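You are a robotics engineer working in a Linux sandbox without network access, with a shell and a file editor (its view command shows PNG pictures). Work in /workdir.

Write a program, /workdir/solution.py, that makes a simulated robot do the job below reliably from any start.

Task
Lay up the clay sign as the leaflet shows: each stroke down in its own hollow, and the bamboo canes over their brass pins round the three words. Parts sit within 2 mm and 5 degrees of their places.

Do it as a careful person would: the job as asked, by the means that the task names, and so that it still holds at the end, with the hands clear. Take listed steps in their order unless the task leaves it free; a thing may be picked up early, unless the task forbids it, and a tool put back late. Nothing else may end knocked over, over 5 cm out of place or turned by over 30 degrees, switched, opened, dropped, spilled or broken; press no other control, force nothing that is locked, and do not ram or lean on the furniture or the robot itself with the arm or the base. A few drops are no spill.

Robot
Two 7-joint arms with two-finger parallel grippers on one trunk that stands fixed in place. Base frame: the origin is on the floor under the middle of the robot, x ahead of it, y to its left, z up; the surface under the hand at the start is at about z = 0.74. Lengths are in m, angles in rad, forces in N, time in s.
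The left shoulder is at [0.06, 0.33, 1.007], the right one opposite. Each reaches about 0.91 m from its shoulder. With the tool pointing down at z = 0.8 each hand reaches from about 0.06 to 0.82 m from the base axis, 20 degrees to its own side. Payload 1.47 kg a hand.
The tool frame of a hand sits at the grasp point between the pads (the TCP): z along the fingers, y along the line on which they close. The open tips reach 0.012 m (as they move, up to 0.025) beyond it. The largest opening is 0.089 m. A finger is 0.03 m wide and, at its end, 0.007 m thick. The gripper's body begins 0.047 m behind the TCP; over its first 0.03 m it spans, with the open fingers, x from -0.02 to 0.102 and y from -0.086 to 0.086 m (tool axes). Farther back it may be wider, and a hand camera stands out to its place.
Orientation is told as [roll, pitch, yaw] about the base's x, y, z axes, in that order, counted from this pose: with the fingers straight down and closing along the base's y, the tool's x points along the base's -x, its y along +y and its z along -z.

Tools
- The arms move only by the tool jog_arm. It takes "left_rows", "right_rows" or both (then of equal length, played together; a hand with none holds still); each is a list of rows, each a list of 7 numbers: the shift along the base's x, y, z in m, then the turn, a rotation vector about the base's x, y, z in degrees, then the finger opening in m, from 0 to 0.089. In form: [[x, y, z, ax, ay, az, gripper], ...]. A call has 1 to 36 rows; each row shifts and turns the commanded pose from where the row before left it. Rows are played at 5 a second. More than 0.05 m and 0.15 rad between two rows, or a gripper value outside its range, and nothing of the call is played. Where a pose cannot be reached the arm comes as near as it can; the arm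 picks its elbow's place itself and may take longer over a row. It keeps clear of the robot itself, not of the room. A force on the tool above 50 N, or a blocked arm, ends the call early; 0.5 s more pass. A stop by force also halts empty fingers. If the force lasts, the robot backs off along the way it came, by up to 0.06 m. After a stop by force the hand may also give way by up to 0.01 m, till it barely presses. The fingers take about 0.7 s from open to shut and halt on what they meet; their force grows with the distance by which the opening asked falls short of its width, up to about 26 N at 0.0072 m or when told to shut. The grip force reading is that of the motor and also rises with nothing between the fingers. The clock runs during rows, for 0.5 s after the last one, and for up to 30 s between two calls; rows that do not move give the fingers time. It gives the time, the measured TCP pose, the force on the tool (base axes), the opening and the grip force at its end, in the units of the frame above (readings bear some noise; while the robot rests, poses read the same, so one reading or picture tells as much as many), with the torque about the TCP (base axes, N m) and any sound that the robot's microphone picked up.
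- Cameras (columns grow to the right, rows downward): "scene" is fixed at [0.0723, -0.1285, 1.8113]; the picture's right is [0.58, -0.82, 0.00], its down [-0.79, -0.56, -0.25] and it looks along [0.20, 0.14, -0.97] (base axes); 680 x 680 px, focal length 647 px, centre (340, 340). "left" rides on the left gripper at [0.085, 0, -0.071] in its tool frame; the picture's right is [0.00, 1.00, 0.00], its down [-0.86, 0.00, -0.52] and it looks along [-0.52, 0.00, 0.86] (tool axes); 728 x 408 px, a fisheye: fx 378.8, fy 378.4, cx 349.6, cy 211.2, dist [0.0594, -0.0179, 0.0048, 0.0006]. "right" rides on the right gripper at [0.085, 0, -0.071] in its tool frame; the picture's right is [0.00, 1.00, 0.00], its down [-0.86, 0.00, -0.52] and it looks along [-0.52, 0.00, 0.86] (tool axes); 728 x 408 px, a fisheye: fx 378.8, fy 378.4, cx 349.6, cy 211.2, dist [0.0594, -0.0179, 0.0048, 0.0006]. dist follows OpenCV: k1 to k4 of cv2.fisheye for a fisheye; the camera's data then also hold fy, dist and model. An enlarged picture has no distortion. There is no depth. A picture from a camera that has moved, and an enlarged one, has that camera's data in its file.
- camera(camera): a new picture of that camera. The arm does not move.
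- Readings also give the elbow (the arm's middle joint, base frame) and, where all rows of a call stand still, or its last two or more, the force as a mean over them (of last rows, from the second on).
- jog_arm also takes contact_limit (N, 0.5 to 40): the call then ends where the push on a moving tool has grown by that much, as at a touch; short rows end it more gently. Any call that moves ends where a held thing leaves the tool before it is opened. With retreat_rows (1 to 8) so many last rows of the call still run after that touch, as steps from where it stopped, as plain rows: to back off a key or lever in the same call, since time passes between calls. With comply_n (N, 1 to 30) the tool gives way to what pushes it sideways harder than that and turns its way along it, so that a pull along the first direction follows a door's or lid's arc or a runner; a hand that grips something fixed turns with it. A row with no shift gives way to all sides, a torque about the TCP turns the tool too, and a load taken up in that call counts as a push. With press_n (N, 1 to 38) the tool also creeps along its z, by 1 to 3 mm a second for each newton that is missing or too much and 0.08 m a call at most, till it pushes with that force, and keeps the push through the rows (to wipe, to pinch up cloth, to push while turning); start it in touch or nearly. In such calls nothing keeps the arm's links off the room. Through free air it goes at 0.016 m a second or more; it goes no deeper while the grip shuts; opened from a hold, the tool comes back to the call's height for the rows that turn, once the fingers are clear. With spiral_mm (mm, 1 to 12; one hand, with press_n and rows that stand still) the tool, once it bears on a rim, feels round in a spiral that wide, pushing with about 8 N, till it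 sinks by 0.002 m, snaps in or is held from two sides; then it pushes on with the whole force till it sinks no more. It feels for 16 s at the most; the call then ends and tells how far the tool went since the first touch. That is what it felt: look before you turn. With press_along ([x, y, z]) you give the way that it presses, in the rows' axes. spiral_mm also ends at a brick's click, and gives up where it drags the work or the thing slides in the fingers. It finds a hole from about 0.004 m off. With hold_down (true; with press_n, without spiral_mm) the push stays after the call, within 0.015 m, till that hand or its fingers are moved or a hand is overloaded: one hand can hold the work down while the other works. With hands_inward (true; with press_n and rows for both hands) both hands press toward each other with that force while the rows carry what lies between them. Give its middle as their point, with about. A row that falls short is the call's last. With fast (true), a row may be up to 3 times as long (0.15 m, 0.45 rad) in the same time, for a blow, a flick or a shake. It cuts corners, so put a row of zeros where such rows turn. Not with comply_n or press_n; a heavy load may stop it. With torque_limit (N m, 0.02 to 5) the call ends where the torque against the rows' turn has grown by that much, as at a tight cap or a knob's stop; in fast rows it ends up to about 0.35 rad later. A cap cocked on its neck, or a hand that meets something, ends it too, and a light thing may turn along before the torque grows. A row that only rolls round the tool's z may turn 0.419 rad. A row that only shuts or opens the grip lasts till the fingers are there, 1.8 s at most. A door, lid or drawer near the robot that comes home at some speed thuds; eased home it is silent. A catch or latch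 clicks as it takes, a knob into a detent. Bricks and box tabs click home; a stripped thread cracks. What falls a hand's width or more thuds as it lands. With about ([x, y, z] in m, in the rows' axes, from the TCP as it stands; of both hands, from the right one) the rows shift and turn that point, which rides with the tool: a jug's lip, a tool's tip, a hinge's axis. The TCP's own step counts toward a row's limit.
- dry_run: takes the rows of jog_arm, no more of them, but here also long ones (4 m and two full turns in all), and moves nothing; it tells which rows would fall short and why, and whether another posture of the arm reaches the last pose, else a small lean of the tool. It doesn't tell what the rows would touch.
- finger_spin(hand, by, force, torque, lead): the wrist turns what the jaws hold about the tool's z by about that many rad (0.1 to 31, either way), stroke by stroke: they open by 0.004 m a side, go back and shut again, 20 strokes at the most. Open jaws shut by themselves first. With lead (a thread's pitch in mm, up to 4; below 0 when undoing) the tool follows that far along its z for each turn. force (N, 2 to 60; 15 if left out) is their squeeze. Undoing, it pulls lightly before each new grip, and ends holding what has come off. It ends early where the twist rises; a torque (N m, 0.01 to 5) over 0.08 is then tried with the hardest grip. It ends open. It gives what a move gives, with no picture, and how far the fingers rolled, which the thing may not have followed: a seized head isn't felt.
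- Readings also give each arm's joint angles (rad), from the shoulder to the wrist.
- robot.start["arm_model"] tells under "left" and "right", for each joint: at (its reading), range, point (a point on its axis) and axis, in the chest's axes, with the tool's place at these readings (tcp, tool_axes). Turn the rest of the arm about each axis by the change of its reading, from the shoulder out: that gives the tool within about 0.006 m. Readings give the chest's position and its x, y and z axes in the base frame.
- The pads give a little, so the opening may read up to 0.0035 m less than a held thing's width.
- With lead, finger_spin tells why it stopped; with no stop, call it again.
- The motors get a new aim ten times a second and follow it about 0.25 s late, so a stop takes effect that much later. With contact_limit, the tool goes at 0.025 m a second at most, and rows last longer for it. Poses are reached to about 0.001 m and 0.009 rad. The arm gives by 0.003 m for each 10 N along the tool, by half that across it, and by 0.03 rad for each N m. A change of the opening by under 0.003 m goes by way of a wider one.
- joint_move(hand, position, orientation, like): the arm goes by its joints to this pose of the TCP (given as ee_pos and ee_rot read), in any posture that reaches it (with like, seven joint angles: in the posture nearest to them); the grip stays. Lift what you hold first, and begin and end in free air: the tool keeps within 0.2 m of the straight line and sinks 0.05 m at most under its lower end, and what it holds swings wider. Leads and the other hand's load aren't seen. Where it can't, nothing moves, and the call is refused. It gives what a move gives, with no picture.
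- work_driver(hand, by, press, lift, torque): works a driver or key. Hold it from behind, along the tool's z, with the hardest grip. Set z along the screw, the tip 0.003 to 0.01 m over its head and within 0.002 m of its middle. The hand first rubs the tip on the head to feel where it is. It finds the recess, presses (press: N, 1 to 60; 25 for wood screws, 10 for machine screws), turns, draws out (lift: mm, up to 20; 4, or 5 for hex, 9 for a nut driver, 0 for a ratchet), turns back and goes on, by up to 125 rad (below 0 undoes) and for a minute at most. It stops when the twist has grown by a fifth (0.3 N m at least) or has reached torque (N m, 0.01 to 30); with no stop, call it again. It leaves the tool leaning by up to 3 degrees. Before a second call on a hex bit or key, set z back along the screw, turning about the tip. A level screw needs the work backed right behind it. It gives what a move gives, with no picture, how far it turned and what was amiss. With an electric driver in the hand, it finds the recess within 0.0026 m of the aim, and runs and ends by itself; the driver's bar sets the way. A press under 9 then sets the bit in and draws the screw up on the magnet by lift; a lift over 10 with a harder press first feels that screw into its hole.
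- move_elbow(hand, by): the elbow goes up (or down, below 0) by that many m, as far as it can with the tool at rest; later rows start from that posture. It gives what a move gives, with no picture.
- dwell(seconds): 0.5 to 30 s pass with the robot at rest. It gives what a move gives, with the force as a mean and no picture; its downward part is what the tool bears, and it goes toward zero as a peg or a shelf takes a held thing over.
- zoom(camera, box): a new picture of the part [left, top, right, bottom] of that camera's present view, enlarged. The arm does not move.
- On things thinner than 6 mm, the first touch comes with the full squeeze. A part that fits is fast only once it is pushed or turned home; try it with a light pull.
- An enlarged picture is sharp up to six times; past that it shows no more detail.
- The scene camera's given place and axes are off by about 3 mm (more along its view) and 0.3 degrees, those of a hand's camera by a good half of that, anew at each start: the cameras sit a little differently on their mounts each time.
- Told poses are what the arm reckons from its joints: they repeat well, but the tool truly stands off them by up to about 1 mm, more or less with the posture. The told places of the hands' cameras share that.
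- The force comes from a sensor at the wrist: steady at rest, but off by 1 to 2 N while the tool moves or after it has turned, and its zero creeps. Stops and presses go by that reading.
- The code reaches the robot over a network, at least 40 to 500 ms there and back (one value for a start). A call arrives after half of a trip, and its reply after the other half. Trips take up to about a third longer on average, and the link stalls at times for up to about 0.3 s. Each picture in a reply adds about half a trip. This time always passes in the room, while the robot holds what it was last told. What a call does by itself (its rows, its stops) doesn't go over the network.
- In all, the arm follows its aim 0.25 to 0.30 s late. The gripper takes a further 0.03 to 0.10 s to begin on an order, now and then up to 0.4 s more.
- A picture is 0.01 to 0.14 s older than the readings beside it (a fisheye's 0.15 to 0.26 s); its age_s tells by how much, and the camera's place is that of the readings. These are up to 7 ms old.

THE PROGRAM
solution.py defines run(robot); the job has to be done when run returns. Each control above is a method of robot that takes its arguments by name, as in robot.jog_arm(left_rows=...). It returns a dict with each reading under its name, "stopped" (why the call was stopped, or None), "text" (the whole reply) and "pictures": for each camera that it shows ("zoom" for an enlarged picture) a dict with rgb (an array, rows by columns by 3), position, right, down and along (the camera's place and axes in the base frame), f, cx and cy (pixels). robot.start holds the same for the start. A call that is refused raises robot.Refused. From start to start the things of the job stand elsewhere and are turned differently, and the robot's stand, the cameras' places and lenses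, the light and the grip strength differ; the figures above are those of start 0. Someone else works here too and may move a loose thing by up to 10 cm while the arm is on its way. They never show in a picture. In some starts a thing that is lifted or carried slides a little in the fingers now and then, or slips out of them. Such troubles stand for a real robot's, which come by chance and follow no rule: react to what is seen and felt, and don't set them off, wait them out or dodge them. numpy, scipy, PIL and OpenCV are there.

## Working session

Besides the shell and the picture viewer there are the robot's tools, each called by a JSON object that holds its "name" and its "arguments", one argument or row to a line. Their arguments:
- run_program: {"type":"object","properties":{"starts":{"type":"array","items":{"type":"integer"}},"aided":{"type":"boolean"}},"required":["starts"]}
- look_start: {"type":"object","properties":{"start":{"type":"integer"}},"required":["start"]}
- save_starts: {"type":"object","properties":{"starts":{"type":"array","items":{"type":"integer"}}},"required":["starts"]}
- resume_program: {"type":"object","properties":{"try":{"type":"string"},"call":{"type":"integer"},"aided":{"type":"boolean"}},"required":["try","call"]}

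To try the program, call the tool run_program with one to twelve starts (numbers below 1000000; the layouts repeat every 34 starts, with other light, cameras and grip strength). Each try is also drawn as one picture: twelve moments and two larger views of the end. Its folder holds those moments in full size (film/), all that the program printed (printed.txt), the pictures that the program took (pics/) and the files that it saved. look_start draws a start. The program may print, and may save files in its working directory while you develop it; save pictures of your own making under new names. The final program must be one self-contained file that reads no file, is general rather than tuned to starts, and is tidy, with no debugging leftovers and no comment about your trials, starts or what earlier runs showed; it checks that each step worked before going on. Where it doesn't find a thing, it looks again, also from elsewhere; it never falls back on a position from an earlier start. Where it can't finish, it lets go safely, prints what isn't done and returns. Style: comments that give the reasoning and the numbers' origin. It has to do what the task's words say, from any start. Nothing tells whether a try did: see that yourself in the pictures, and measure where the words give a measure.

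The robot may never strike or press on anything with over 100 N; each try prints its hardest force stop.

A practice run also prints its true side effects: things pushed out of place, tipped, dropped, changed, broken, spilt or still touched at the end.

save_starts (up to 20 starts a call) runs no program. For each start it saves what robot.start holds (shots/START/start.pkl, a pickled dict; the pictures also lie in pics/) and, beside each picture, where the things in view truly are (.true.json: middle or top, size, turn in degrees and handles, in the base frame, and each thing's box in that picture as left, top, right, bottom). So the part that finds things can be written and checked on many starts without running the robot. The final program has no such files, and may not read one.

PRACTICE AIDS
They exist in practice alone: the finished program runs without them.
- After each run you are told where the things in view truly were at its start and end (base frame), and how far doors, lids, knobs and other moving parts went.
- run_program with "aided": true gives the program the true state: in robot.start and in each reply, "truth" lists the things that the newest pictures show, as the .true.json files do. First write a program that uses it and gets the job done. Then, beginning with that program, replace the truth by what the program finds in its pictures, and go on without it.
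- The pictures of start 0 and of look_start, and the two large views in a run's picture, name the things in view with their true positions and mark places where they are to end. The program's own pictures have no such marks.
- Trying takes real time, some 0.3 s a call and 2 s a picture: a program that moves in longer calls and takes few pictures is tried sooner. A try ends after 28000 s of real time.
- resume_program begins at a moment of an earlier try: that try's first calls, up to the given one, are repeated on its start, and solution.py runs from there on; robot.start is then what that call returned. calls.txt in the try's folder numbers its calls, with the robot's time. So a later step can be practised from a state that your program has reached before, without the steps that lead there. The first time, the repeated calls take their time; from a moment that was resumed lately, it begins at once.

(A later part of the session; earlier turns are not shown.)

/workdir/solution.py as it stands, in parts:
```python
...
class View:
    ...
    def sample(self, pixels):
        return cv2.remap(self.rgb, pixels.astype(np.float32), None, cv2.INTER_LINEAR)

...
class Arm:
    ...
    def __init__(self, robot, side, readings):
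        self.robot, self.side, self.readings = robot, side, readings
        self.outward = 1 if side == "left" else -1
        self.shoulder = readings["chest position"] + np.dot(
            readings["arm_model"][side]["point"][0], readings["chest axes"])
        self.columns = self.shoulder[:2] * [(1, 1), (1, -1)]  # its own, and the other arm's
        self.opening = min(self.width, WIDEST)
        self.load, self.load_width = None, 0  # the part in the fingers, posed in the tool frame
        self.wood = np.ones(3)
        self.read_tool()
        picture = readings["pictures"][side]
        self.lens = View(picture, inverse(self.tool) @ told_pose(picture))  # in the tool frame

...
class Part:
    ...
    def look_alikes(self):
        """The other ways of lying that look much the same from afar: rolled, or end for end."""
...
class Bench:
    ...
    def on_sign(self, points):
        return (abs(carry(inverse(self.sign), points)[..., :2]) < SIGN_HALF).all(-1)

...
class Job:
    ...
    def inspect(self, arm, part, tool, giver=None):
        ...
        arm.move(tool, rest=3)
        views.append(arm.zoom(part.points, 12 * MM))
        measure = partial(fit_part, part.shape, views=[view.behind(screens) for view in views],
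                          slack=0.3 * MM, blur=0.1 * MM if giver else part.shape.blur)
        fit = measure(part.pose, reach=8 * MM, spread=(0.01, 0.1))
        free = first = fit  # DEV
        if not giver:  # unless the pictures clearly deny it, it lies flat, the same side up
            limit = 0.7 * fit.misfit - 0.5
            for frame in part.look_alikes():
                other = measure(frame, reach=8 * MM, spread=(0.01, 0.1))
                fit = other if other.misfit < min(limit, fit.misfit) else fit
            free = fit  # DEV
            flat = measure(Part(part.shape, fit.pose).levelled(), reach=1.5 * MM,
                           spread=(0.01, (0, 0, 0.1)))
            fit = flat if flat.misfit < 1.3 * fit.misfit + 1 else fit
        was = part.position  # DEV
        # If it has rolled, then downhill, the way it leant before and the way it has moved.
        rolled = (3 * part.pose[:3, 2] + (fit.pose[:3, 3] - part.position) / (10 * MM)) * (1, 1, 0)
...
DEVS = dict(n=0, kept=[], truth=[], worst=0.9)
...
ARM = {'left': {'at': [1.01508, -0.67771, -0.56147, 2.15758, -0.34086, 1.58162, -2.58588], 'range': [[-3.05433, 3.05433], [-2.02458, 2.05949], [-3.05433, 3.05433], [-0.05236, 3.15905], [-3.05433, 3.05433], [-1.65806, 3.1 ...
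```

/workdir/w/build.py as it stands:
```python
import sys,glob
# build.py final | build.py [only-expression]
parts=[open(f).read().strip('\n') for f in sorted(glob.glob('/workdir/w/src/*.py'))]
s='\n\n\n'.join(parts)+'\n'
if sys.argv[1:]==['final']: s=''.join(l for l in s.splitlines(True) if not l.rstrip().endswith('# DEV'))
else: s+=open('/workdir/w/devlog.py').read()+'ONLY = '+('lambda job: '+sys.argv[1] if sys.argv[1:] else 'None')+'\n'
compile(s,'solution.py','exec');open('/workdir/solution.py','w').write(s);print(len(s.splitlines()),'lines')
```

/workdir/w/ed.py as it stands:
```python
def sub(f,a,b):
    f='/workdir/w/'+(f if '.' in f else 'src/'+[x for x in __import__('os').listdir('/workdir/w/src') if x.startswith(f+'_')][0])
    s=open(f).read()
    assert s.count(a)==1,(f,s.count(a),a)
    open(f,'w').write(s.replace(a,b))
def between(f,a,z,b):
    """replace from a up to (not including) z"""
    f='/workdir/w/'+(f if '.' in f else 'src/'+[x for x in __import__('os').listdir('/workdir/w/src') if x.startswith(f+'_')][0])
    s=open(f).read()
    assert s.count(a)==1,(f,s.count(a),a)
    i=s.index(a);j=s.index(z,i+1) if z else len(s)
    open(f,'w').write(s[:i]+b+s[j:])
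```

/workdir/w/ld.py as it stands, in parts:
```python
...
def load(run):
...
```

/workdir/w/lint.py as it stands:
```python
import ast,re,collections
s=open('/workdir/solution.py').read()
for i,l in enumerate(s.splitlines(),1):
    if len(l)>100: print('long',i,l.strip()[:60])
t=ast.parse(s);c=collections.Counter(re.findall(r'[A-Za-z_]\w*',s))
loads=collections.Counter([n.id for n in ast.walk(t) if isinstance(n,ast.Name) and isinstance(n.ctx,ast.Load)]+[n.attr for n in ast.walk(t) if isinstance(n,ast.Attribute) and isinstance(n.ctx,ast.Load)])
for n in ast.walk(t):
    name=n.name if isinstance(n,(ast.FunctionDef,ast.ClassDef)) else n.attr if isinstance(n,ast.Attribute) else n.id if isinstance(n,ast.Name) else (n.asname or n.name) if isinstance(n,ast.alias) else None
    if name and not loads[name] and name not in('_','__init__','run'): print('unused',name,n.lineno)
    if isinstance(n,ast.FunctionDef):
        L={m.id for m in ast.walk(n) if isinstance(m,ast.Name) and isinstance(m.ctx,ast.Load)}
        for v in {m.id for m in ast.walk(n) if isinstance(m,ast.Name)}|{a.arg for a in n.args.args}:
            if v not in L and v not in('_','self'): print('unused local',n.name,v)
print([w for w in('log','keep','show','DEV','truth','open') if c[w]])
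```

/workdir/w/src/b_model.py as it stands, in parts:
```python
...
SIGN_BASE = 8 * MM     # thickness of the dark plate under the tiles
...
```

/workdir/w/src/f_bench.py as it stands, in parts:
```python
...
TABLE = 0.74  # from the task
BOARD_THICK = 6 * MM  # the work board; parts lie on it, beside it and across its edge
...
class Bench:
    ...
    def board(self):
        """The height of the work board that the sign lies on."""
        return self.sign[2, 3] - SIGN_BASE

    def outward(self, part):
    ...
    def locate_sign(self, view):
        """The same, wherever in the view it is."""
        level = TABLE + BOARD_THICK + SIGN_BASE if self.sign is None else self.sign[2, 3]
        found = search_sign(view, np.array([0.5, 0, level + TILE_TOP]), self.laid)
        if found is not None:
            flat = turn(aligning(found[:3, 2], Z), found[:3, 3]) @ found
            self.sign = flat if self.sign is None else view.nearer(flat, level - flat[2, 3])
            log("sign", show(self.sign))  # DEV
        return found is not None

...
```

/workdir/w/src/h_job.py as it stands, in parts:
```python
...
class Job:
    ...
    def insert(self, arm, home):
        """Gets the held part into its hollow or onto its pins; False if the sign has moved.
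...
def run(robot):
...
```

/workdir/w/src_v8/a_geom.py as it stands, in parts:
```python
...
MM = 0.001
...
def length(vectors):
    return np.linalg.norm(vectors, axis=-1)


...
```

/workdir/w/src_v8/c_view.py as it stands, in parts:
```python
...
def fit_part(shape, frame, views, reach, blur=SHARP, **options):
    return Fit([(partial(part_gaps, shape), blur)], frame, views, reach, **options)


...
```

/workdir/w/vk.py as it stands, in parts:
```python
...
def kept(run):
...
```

```bash
cd /workdir/w; cat > e54.py <<'E'
from ed import *
sub('f','''        return self.sign[2, 3] - SIGN_BASE
''','''        return TABLE + BOARD_THICK if self.sign is None else self.sign[2, 3] - SIGN_BASE
''')
sub('f','''        level = TABLE + BOARD_THICK + SIGN_BASE if self.sign is None else self.sign[2, 3]
''','''        level = self.board + SIGN_BASE
''')
E
python e54.py && python build.py final && python lint.py
cat > fuzz.py <<'E'
"""Give-up paths: a stand-in robot that replays a run's pictures for a while, then shows grey, refuses or stops at random."""
import sys,pickle,glob,json,cv2,numpy as np,io,contextlib,traceback,time
sys.path.insert(0,'/workdir');import solution as S
from scipy.spatial.transform import Rotation
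d='/workdir/runs/024_start40802'
T=pickle.load(open(d+'/track.pkl','rb'))
pics=[f for f in sorted(glob.glob(d+'/pics/*.json')) if 'true' not in f]
def pic(f):
    j=json.load(open(f));j['rgb']=cv2.imread(f[:-4]+'png')[:,:,::-1];return j
st=pickle.load(open('/workdir/shots/40802/start.pkl','rb'))
class R:
    class Refused(Exception): pass
    def __init__(s,good,mode):
        s.start=st;s.r={k:v for k,v in st.items() if k!='pictures'};s.good=good;s.mode=mode;s.n=0;s.i=0
        s.p=[f for f in pics if '/000_' not in f];s.rng=np.random.default_rng(good);s.last=st['pictures']['left']
        s.T=[t for t in T if t[0] not in('zoom','camera')];s.calls=0
    def shot(s,key):
        s.n+=1
        if s.n<=s.good: s.last=p=pic(s.p[s.n-1])
        else:
            sh=s.last['rgb'].shape
            p=dict(s.last,rgb={'black':np.zeros(sh,np.uint8),'stale':s.last['rgb']}.get(s.mode,np.full(sh,120,np.uint8)))
        return dict(s.r,stopped=None,pictures={key:p})
    def camera(s,camera): return s.shot(camera)
    def zoom(s,camera,box): return s.shot('zoom')
    def act(s,name,**kw):
        s.calls+=1
        if s.n<s.good and s.T[s.i][0]==name:
            s.r.update(s.T[s.i][2]);s.i+=1;return s.r
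        if s.mode=='refuse' or s.mode=='flaky' and s.rng.random()<.1: raise s.Refused('no')
        if s.mode=='flaky' and s.rng.random()<.1: return dict(s.r,stopped='blocked')
        for h in('left','right'):
            for row in np.array(kw.get(h+'_rows',[])):
                s.r[h+'_ee_pos']=s.r[h+'_ee_pos']+row[:3];s.r[h+'_gripper_width']=row[6]
                s.r[h+'_ee_rot']=(Rotation.from_rotvec(row[3:6],degrees=True)*Rotation.from_euler('xyz',s.r[h+'_ee_rot'])).as_euler('xyz')
        return dict(s.r,stopped=None)
    def __getattr__(s,k): return lambda **kw:s.act(k,**kw)
for good,mode in eval(sys.argv[1]):
    out=io.StringIO();t=time.time();r=R(good,mode)
    try:
        with contextlib.redirect_stdout(out): S.run(r)
        L=out.getvalue().split('\n');print(good,mode,'returned',r.calls,round(time.time()-t),len(L),L[-3][:60] if len(L)>2 else '','|',L[-2][:50],flush=True)
    except Exception: print(good,mode,'CRASH',traceback.format_exc()[-700:],flush=True)
E
```

```text
2073 lines
['log', 'keep', 'show']
```

{"name": "save_starts", "arguments": {
  "starts": [40802]
}}

```text
shots/40802: start.pkl, pics/000_scene.true.json, pics/000_right.true.json, pics/000_left.true.json
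```

```bash
cd /workdir/w; export OMP_NUM_THREADS=1 OPENBLAS_NUM_THREADS=1; (timeout 560 python fuzz.py "[(0,'grey'),(0,'black'),(0,'refuse'),(6,'grey'),(7,'grey'),(8,'black'),(9,'refuse'),(15,'grey'),(31,'refuse'),(32,'refuse'),(32,'grey')]" > fa.txt 2>&1 &); timeout 560 python fuzz.py "[(30,'grey'),(31,'black'),(33,'refuse'),(34,'refuse'),(33,'flaky'),(40,'flaky'),(97,'stale'),(99,'grey'),(100,'grey')]" > fb.txt 2>&1; sleep 5; cat fa.txt fb.txt | cut -c1-190
```

```text
0 grey returned 51 4 5 Stopped: the sign is not to be found | Not in place: angled green stroke, long green stro
numpy/_core/fromnumeric.py:3860: RuntimeWarning: Mean of empty slice.
  return _methods._mean(a, axis=axis, dtype=dtype,
numpy/_core/_methods.py:136: RuntimeWarning: invalid value encountered in divide
  ret = um.true_divide(
0 black returned 51 4 5 Stopped: the sign is not to be found | Not in place: angled green stroke, long green stro
0 refuse returned 3 0 3 Stopped: jog_arm was refused (no) | Not in place: angled green stroke, long green stro
6 grey returned 43 3 3 Stopped: the sign is not to be found | Not in place: angled green stroke, long green stro
7 grey returned 739 237 3 Stopped: the sign can't be made out | Not in place: angled green stroke, long green stro
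8 black returned 739 224 3 Stopped: the sign can't be made out | Not in place: angled green stroke, long green stro
9 refuse returned 391 10 3 Stopped: jog_arm was refused (no) | Not in place: angled green stroke, long green stro
30 grey returned 795 219 8 Stopped: the sign can't be made out | Not in place: angled green stroke, long green stro
31 black returned 735 192 5 Stopped: the sign can't be made out | Not in place: angled green stroke, long green stro
33 refuse returned 294 7 263 Stopped: jog_arm was refused (no) | Not in place: long green stroke, short green strok
34 refuse returned 295 8 263 Stopped: jog_arm was refused (no) | Not in place: long green stroke, short green strok
33 flaky returned 571 129 7 Stopped: blocked | Not in place: long green stroke, short green strok
```

```bash
cd /workdir/w; export OMP_NUM_THREADS=1 OPENBLAS_NUM_THREADS=1; (timeout 560 python fuzz.py "[(31,'refuse'),(32,'refuse'),(32,'grey')]" > fa.txt 2>&1 &); timeout 560 python fuzz.py "[(100,'grey'),(99,'grey'),(98,'grey'),(97,'stale'),(40,'flaky')]" > fb.txt 2>&1; sleep 5; cat fa.txt fb.txt | cut -c1-190
python build.py && cat >> ../solution.py <<'E'


_run, _init = run, Bench.__init__
def init(self):
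    _init(self); self.laid = list(self.goals)
Bench.__init__ = init
def run(robot):
    start = dict(robot.start)
    start.setdefault("arm_model", ARM)
    start["pictures"] = {s: robot.camera(camera=s)["pictures"][s] for s in ("left", "right")}
    class R:
        def __getattr__(s, k): return start if k == "start" else getattr(robot, k)
    _run(R())
E
python - <<'E'
import pickle,json
st=pickle.load(open('/workdir/shots/1/start.pkl','rb'))
open('/workdir/solution.py','a').write('ARM = '+repr(json.loads(json.dumps(st['arm_model'],default=lambda a:a.tolist())))+'\n')
E
```

```text
31 refuse returned 308 7 283 Stopped: jog_arm was refused (no) | Not in place: angled green stroke, long green stro
32 refuse returned 454 20 19 Stopped: jog_arm was refused (no) | Not in place: long green stroke, short green strok
32 grey returned 724 187 7 Stopped: the sign can't be made out | Not in place: long green stroke, short green strok
100 grey returned 264 35 3 Stopped: the sign can't be made out | The sign is laid up.
99 grey returned 292 47 5 Stopped: the sign can't be made out | Not in place: long cane
98 grey returned 284 44 4 Stopped: the sign can't be made out | Not in place: long cane
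97 stale returned 280 47 4 Stopped: the sign can't be made out | Not in place: long cane
40 flaky returned 636 130 15 Stopped: blocked | Not in place: short green stroke, angled blue stro
2194 lines
```

{"name": "resume_program", "arguments": {
  "try": "025_start902458",
  "call": 392
}}

```text
start 902458: the program crashed; ended at 659 s after 27 calls; force stops 0; side effects: none; picture: runs/028_start902458/film.png
truly, at the start (base frame, m): three-square sign middle [0.575, 0.11, 0.756], turned -90.0 degrees; long straight green stroke middle [0.575, 0.45, 0.753], turned -164.0 degrees; angled green stroke middle [0.55, 0.357, 0.753], turned -171.0 degrees; short straight green stroke middle [0.658, 0.382, 0.753], turned 26.0 degrees; hooked blue stroke middle [0.47, -0.218, 0.754], turned -116.0 degrees; angled blue stroke middle [0.463, 0.455, 0.753], turned -33.0 degrees; short blue stroke middle [0.412, -0.113, 0.754], turned -83.0 degrees; curved blue stroke middle [0.761, 0.466, 0.747], turned 165.0 degrees; drop red stroke middle [0.321, -0.037, 0.747], turned -107.0 degrees; short red stroke middle [0.366, 0.387, 0.753], turned 106.0 degrees; long curved red stroke middle [0.63, -0.169, 0.754], turned -125.0 degrees; curved red stroke middle [0.537, -0.132, 0.754], turned -171.0 degrees; short bamboo cane middle [0.46, 0.255, 0.753], turned -90.0 degrees; short bamboo cane middle [0.46, 0.11, 0.754], turned -90.0 degrees; short bamboo cane middle [0.46, -0.035, 0.754], turned -90.0 degrees; short bamboo cane middle [0.357, -0.205, 0.754], turned -90.0 degrees
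truly, at the end (base frame, m): three-square sign middle [0.575, 0.109, 0.756], turned -90.0 degrees; long straight green stroke middle [0.586, 0.235, 0.76], turned 91.0 degrees; angled green stroke middle [0.564, 0.242, 0.76], turned -90.0 degrees; short straight green stroke middle [0.563, 0.2, 0.76], turned 90.0 degrees; hooked blue stroke middle [0.574, 0.114, 0.76], turned -91.0 degrees; angled blue stroke middle [0.573, 0.135, 0.76], turned -91.0 degrees; short blue stroke middle [0.597, 0.083, 0.76], turned -90.0 degrees; curved blue stroke middle [0.56, 0.08, 0.76], turned -89.0 degrees; drop red stroke middle [0.585, 0.012, 0.76], turned -86.0 degrees; short red stroke middle [0.594, -0.048, 0.761], turned -91.0 degrees; long curved red stroke middle [0.577, 0.001, 0.76], turned -90.0 degrees; curved red stroke middle [0.551, -0.042, 0.761], turned -90.0 degrees; short bamboo cane middle [0.576, 0.298, 0.76], turned 180.0 degrees; short bamboo cane middle [0.576, 0.172, 0.76], turned 0.0 degrees; short bamboo cane middle [0.575, 0.046, 0.76], turned 0.0 degrees; short bamboo cane middle [0.575, -0.08, 0.761], turned 0.0 degrees
The right camera keeps its told place: its fingers can't be made out.
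real 25 cpu 1 pictures 11
Traceback (most recent call last):
  File "solution.py", line 2207, in run
    _run(R())
    ~~~~^^^^^
  File "solution.py", line 2108, in run
    job.work()
    ~~~~~~~~^^
  File "solution.py", line 2085, in work
    self.find_sign()
    ~~~~~~~~~~~~~~^^
  File "solution.py", line 1723, in find_sign
    for _, view in self.tour((place, [0, np.pi]) for place in places):
                   ~~~~~~~~~^^^^^^^^^^^^^^^^^^^^^^^^^^^^^^^^^^^^^^^^^
  File "solution.py", line 1717, in tour
    yield self.look_out(*lookout)
          ~~~~~~~~~~~~~^^^^^^^^^^
  File "solution.py", line 1695, in look_out
    keep("wide", None, [view])  # DEV
    ~~~~^^^^^^^^^^^^^^^^^^^^^^
  File "solution.py", line 2190, in keep
    parts=[(p.shape.name, p.pose) for p in job.bench.parts()], hands=[(a.tool, a.width) for a in job.arms], time=job.arms[0].readings['time'], truth=DEVS['truth'], **more))
                                           ~~~~~~~~~~~~~~~^^
  File "solution.py", line 1141, in parts
    return self.loose + [Part(part.shape, self.sign @ part.pose) for part in self.laid]
                                          ~~~~~~~~~~^~~~~~~~~~~
ValueError: matmul: Input operand 0 does not have enough dimensions (has 0, gufunc core with signature (n?,k),(k,m?)->(n?,m?) requires 1)
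```

```bash
cd /workdir/w; cat >> ../solution.py <<'E'
_keep = keep
def keep(*a, **k):
    if DEVS['job'].bench.sign is not None: _keep(*a, **k)
E
```

```text
(no output)
```

{"name": "resume_program", "arguments": {
  "try": "025_start902458",
  "call": 392
}}

```text
start 902458: the program ran to its end; ended at 777 s after 87 calls; force stops 0; side effects: none; picture: runs/029_start902458/film.png
truly, at the start (base frame, m): three-square sign middle [0.575, 0.11, 0.756], turned -90.0 degrees; long straight green stroke middle [0.575, 0.45, 0.753], turned -164.0 degrees; angled green stroke middle [0.55, 0.357, 0.753], turned -171.0 degrees; short straight green stroke middle [0.658, 0.382, 0.753], turned 26.0 degrees; hooked blue stroke middle [0.47, -0.218, 0.754], turned -116.0 degrees; angled blue stroke middle [0.463, 0.455, 0.753], turned -33.0 degrees; short blue stroke middle [0.412, -0.113, 0.754], turned -83.0 degrees; curved blue stroke middle [0.761, 0.466, 0.747], turned 165.0 degrees; drop red stroke middle [0.321, -0.037, 0.747], turned -107.0 degrees; short red stroke middle [0.366, 0.387, 0.753], turned 106.0 degrees; long curved red stroke middle [0.63, -0.169, 0.754], turned -125.0 degrees; curved red stroke middle [0.537, -0.132, 0.754], turned -171.0 degrees; short bamboo cane middle [0.46, 0.255, 0.753], turned -90.0 degrees; short bamboo cane middle [0.46, 0.11, 0.754], turned -90.0 degrees; short bamboo cane middle [0.46, -0.035, 0.754], turned -90.0 degrees; short bamboo cane middle [0.357, -0.205, 0.754], turned -90.0 degrees
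truly, at the end (base frame, m): three-square sign middle [0.575, 0.109, 0.756], turned -90.0 degrees; long straight green stroke middle [0.586, 0.235, 0.76], turned 91.0 degrees; angled green stroke middle [0.564, 0.242, 0.76], turned -90.0 degrees; short straight green stroke middle [0.563, 0.2, 0.76], turned 90.0 degrees; hooked blue stroke middle [0.574, 0.114, 0.76], turned -91.0 degrees; angled blue stroke middle [0.573, 0.135, 0.76], turned -91.0 degrees; short blue stroke middle [0.597, 0.083, 0.76], turned -90.0 degrees; curved blue stroke middle [0.56, 0.08, 0.76], turned -89.0 degrees; drop red stroke middle [0.585, 0.012, 0.76], turned -93.0 degrees; short red stroke middle [0.594, -0.048, 0.761], turned -91.0 degrees; long curved red stroke middle [0.577, 0.001, 0.76], turned -90.0 degrees; curved red stroke middle [0.551, -0.042, 0.761], turned -90.0 degrees; short bamboo cane middle [0.576, 0.298, 0.76], turned 180.0 degrees; short bamboo cane middle [0.576, 0.172, 0.76], turned 0.0 degrees; short bamboo cane middle [0.575, 0.046, 0.76], turned 0.0 degrees; short bamboo cane middle [0.575, -0.08, 0.761], turned 0.0 degrees
The right camera keeps its told place: its fingers can't be made out.
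real 150 cpu 39 pictures 39
The sign is laid up.
```

```bash
cd /workdir/w; grep -v -E 'straightened|posture|elbow|mount' ../runs/029_start902458/log.txt | sed 's/ stroke//' | cut -c1-110 | grep -E -v 'in place. (angled|long|short|hooked|curved)' | head -32
```

```text
650 !!! The right camera keeps its told place: its fingers can't be made out.
657 sign [574.2 106.7 755.6 0 0 -90.2]
659 leaflet [ 117.  -210.8  210.8]
665 lacks [] #14
668 in place? drop red p0.97/71 gap 1.4 #16
668 ===== angled green try 0
675 inspect 0.88 free 4.2/0.2 flat 4.0 by 3  [553.5 252.3 759.5 0 0 -90.1]  #18
675 accepted
675 ===== drop red try 0
686 inspect 0.81 free 6.9/1.0 flat 6.8 by 1  [585 13 761.2 0 0 -86.6]  #21
686 plan left w11.0 c2.07 spin134 [-2.7 13.6 23.2 0 0 -77.7]
698 closed 11.2 of 11.0 [0.3 0 0.5 -0.1 0.1 -0.1]
701 sight s0.98/198 p0.62/45 13.9 11.2 moved [-0.5 0.2 0 0 0 0.2]  #23
706 tap  short 0.1 [0.6 -0.1 -0.1 -0.1 0.1 -0.1]
712 in place? drop red p0.97/65 gap 0.7 #24
714 ===== short blue try 0
722 inspect 0.91 ROLLED 5.6 free 2.9/3.0 flat 3.5 by 4  [595.1 83 757 90 34.6 -45.2]  #28
722 plan right w14.0 c0.42 TIGHT spin82 [-5.5 22.8 0 -90 0 34.6]
737 inspect 0.21 free 32.5/2.3 flat 28.0 by 8  [596.6 84.1 764.8 90 34.6 -48.8]  #31
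737 !!! short blue: it isn't where it was; looking again
746 lacks [] #33
746 ===== short blue try 1
760 inspect 0.90 free 3.9/0.1 flat 3.7 by 3  [596.9 80.7 759.3 0 0 -90.3]  #35
760 accepted
760 ===== drop red try 0
772 inspect 0.83 free 5.5/0.6 flat 6.0 by 1  [583.4 13.1 760.2 0 0 -93.4]  #38
772 accepted
777 !!! real 150 cpu 39 pictures 39
777 !!! The sign is laid up.
```

```bash
cd /workdir/w; export OMP_NUM_THREADS=1 OPENBLAS_NUM_THREADS=1; cat > t53.py <<'E'
from vk import *
for run in ['29.902458','22.30600','24.40803','24.40825','24.40810','24.40816','24.40828']:
    K=kept(run);last={}
    for k in K:
        if k['tag']=='seated' : last.setdefault(k['shape'].name,[]).append(k['prior'])
        if k['tag']=='inspect' and k['shape'].name in last:
            p=min(last[k['shape'].name][::-1],key=lambda p:round(length((p-k['pose'])[:3,3])/0.02))
            if length((p-k['pose'])[:3,3])>0.012 or (run=='22.30600' and 120<k['n']<178): continue
            f=fit_part(k['shape'],p,k['get'](),8*MM,k['shape'].blur,spread=(0.01,0.1),slack=0.3*MM)
            print(run,k['n'],k['shape'].name[:12],f'{f.agreement:.2f} {f.misfit:.1f}',((f.pose-p)[:3,3]/MM).round(1))
E
python t53.py
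```

```text
29.902458 18 angled green 0.86 4.2 [-0.4 -0.5 -3. ]
29.902458 21 drop red str 0.81 6.9 [ 0.1 -0.4 -1.4]
29.902458 28 short blue s 0.84 5.6 [0.  0.9 0.4]
29.902458 31 short blue s 0.93 1.4 [ 1.7 -2.8 -3.3]
29.902458 35 short blue s 0.90 3.7 [-0.2 -1.8 -1.2]
29.902458 38 drop red str 0.84 5.5 [-1.4  0.2 -0.3]
22.30600 116 short blue s 0.55 15.7 [-2.1 -3.6  4.8]
22.30600 119 short blue s 0.70 9.2 [-3.3 -6.   1.3]
22.30600 180 short blue s 0.80 5.8 [ 1.1 -0.9  2.9]
22.30600 183 short blue s 0.82 5.6 [ 0.9 -1.1  2.6]
22.30600 186 short blue s 0.75 7.8 [ 1.1 -0.8  2.8]
24.40803 112 angled green 0.95 2.0 [-0.1  0.5 -1.8]
24.40803 115 hooked blue  0.86 3.9 [ 0.5  1.4 -1.2]
24.40803 118 curved blue  0.85 5.1 [-0.3  0.7 -1.6]
24.40825 82 curved red s 0.90 3.5 [0.7 0.2 2.2]
24.40810 56 curved blue  0.83 4.7 [-1.  -1.8  2.9]
24.40816 90 short cane 0.94 2.2 [0.6 0.8 0. ]
24.40828 106 short cane 0.59 14.2 [ 0.  -0.8  1.8]
```

```bash
cd /workdir/w; cat > e55.py <<'E'
from ed import *
sub('h','''            for frame in part.look_alikes():
''','''            # A hollow hides a part's foot, but also keeps it from rolling.
            seated = part.upright and bench.on_sign(part.position) and fit.agreement > 0.8
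            for frame in [] if seated else part.look_alikes():
''')
E
python e55.py && python build.py final && python lint.py && rm -rf src_v9 && cp -r src src_v9 && cp ../solution.py solution_v9.py; diff solution_v8.py solution_v9.py; python -c "
import random;r=random.Random(2412);s=r.sample(range(50000,999999),12);print(s,[x%34 for x in s])"
```

```text
2075 lines
['log', 'keep', 'show']
172a173
> ASKEW = 3.5 * DEG      # the task's 5 degrees less what a picture may misjudge
1114c1115
<         return self.sign[2, 3] - SIGN_BASE
---
>         return TABLE + BOARD_THICK if self.sign is None else self.sign[2, 3] - SIGN_BASE
1143c1144,1145
<             if goal.shape is shape and goal not in self.laid and gaps.max() < shape.leeway:
---
>             if (goal.shape is shape and goal not in self.laid and gaps.max() < shape.leeway
>                     and abs(turn_between(goal.pose, local @ twin)[2]) < ASKEW):
1203c1205
<         level = TABLE + BOARD_THICK + SIGN_BASE if self.sign is None else self.sign[2, 3]
---
>         level = self.board + SIGN_BASE
1741c1743,1745
<             for frame in part.look_alikes():
---
>             # A hollow hides a part's foot, but also keeps it from rolling.
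>             seated = part.upright and bench.on_sign(part.position) and fit.agreement > 0.8
>             for frame in [] if seated else part.look_alikes():
1928a1933
>         The smallest stroke has play enough to be down and yet 6 degrees askew.
1935c1940,1941
<         return fit.agreement > 0.5 and gap < goal.shape.leeway
---
>         return (fit.agreement > 0.5 and gap < goal.shape.leeway
>                 and abs(turn_between(there.pose, fit.pose)[2]) < ASKEW)
[407571, 544473, 66632, 741772, 285667, 812840, 452288, 538169, 385963, 925892, 719085, 886504] [13, 31, 26, 28, 33, 2, 20, 17, 29, 4, 19, 22]
```

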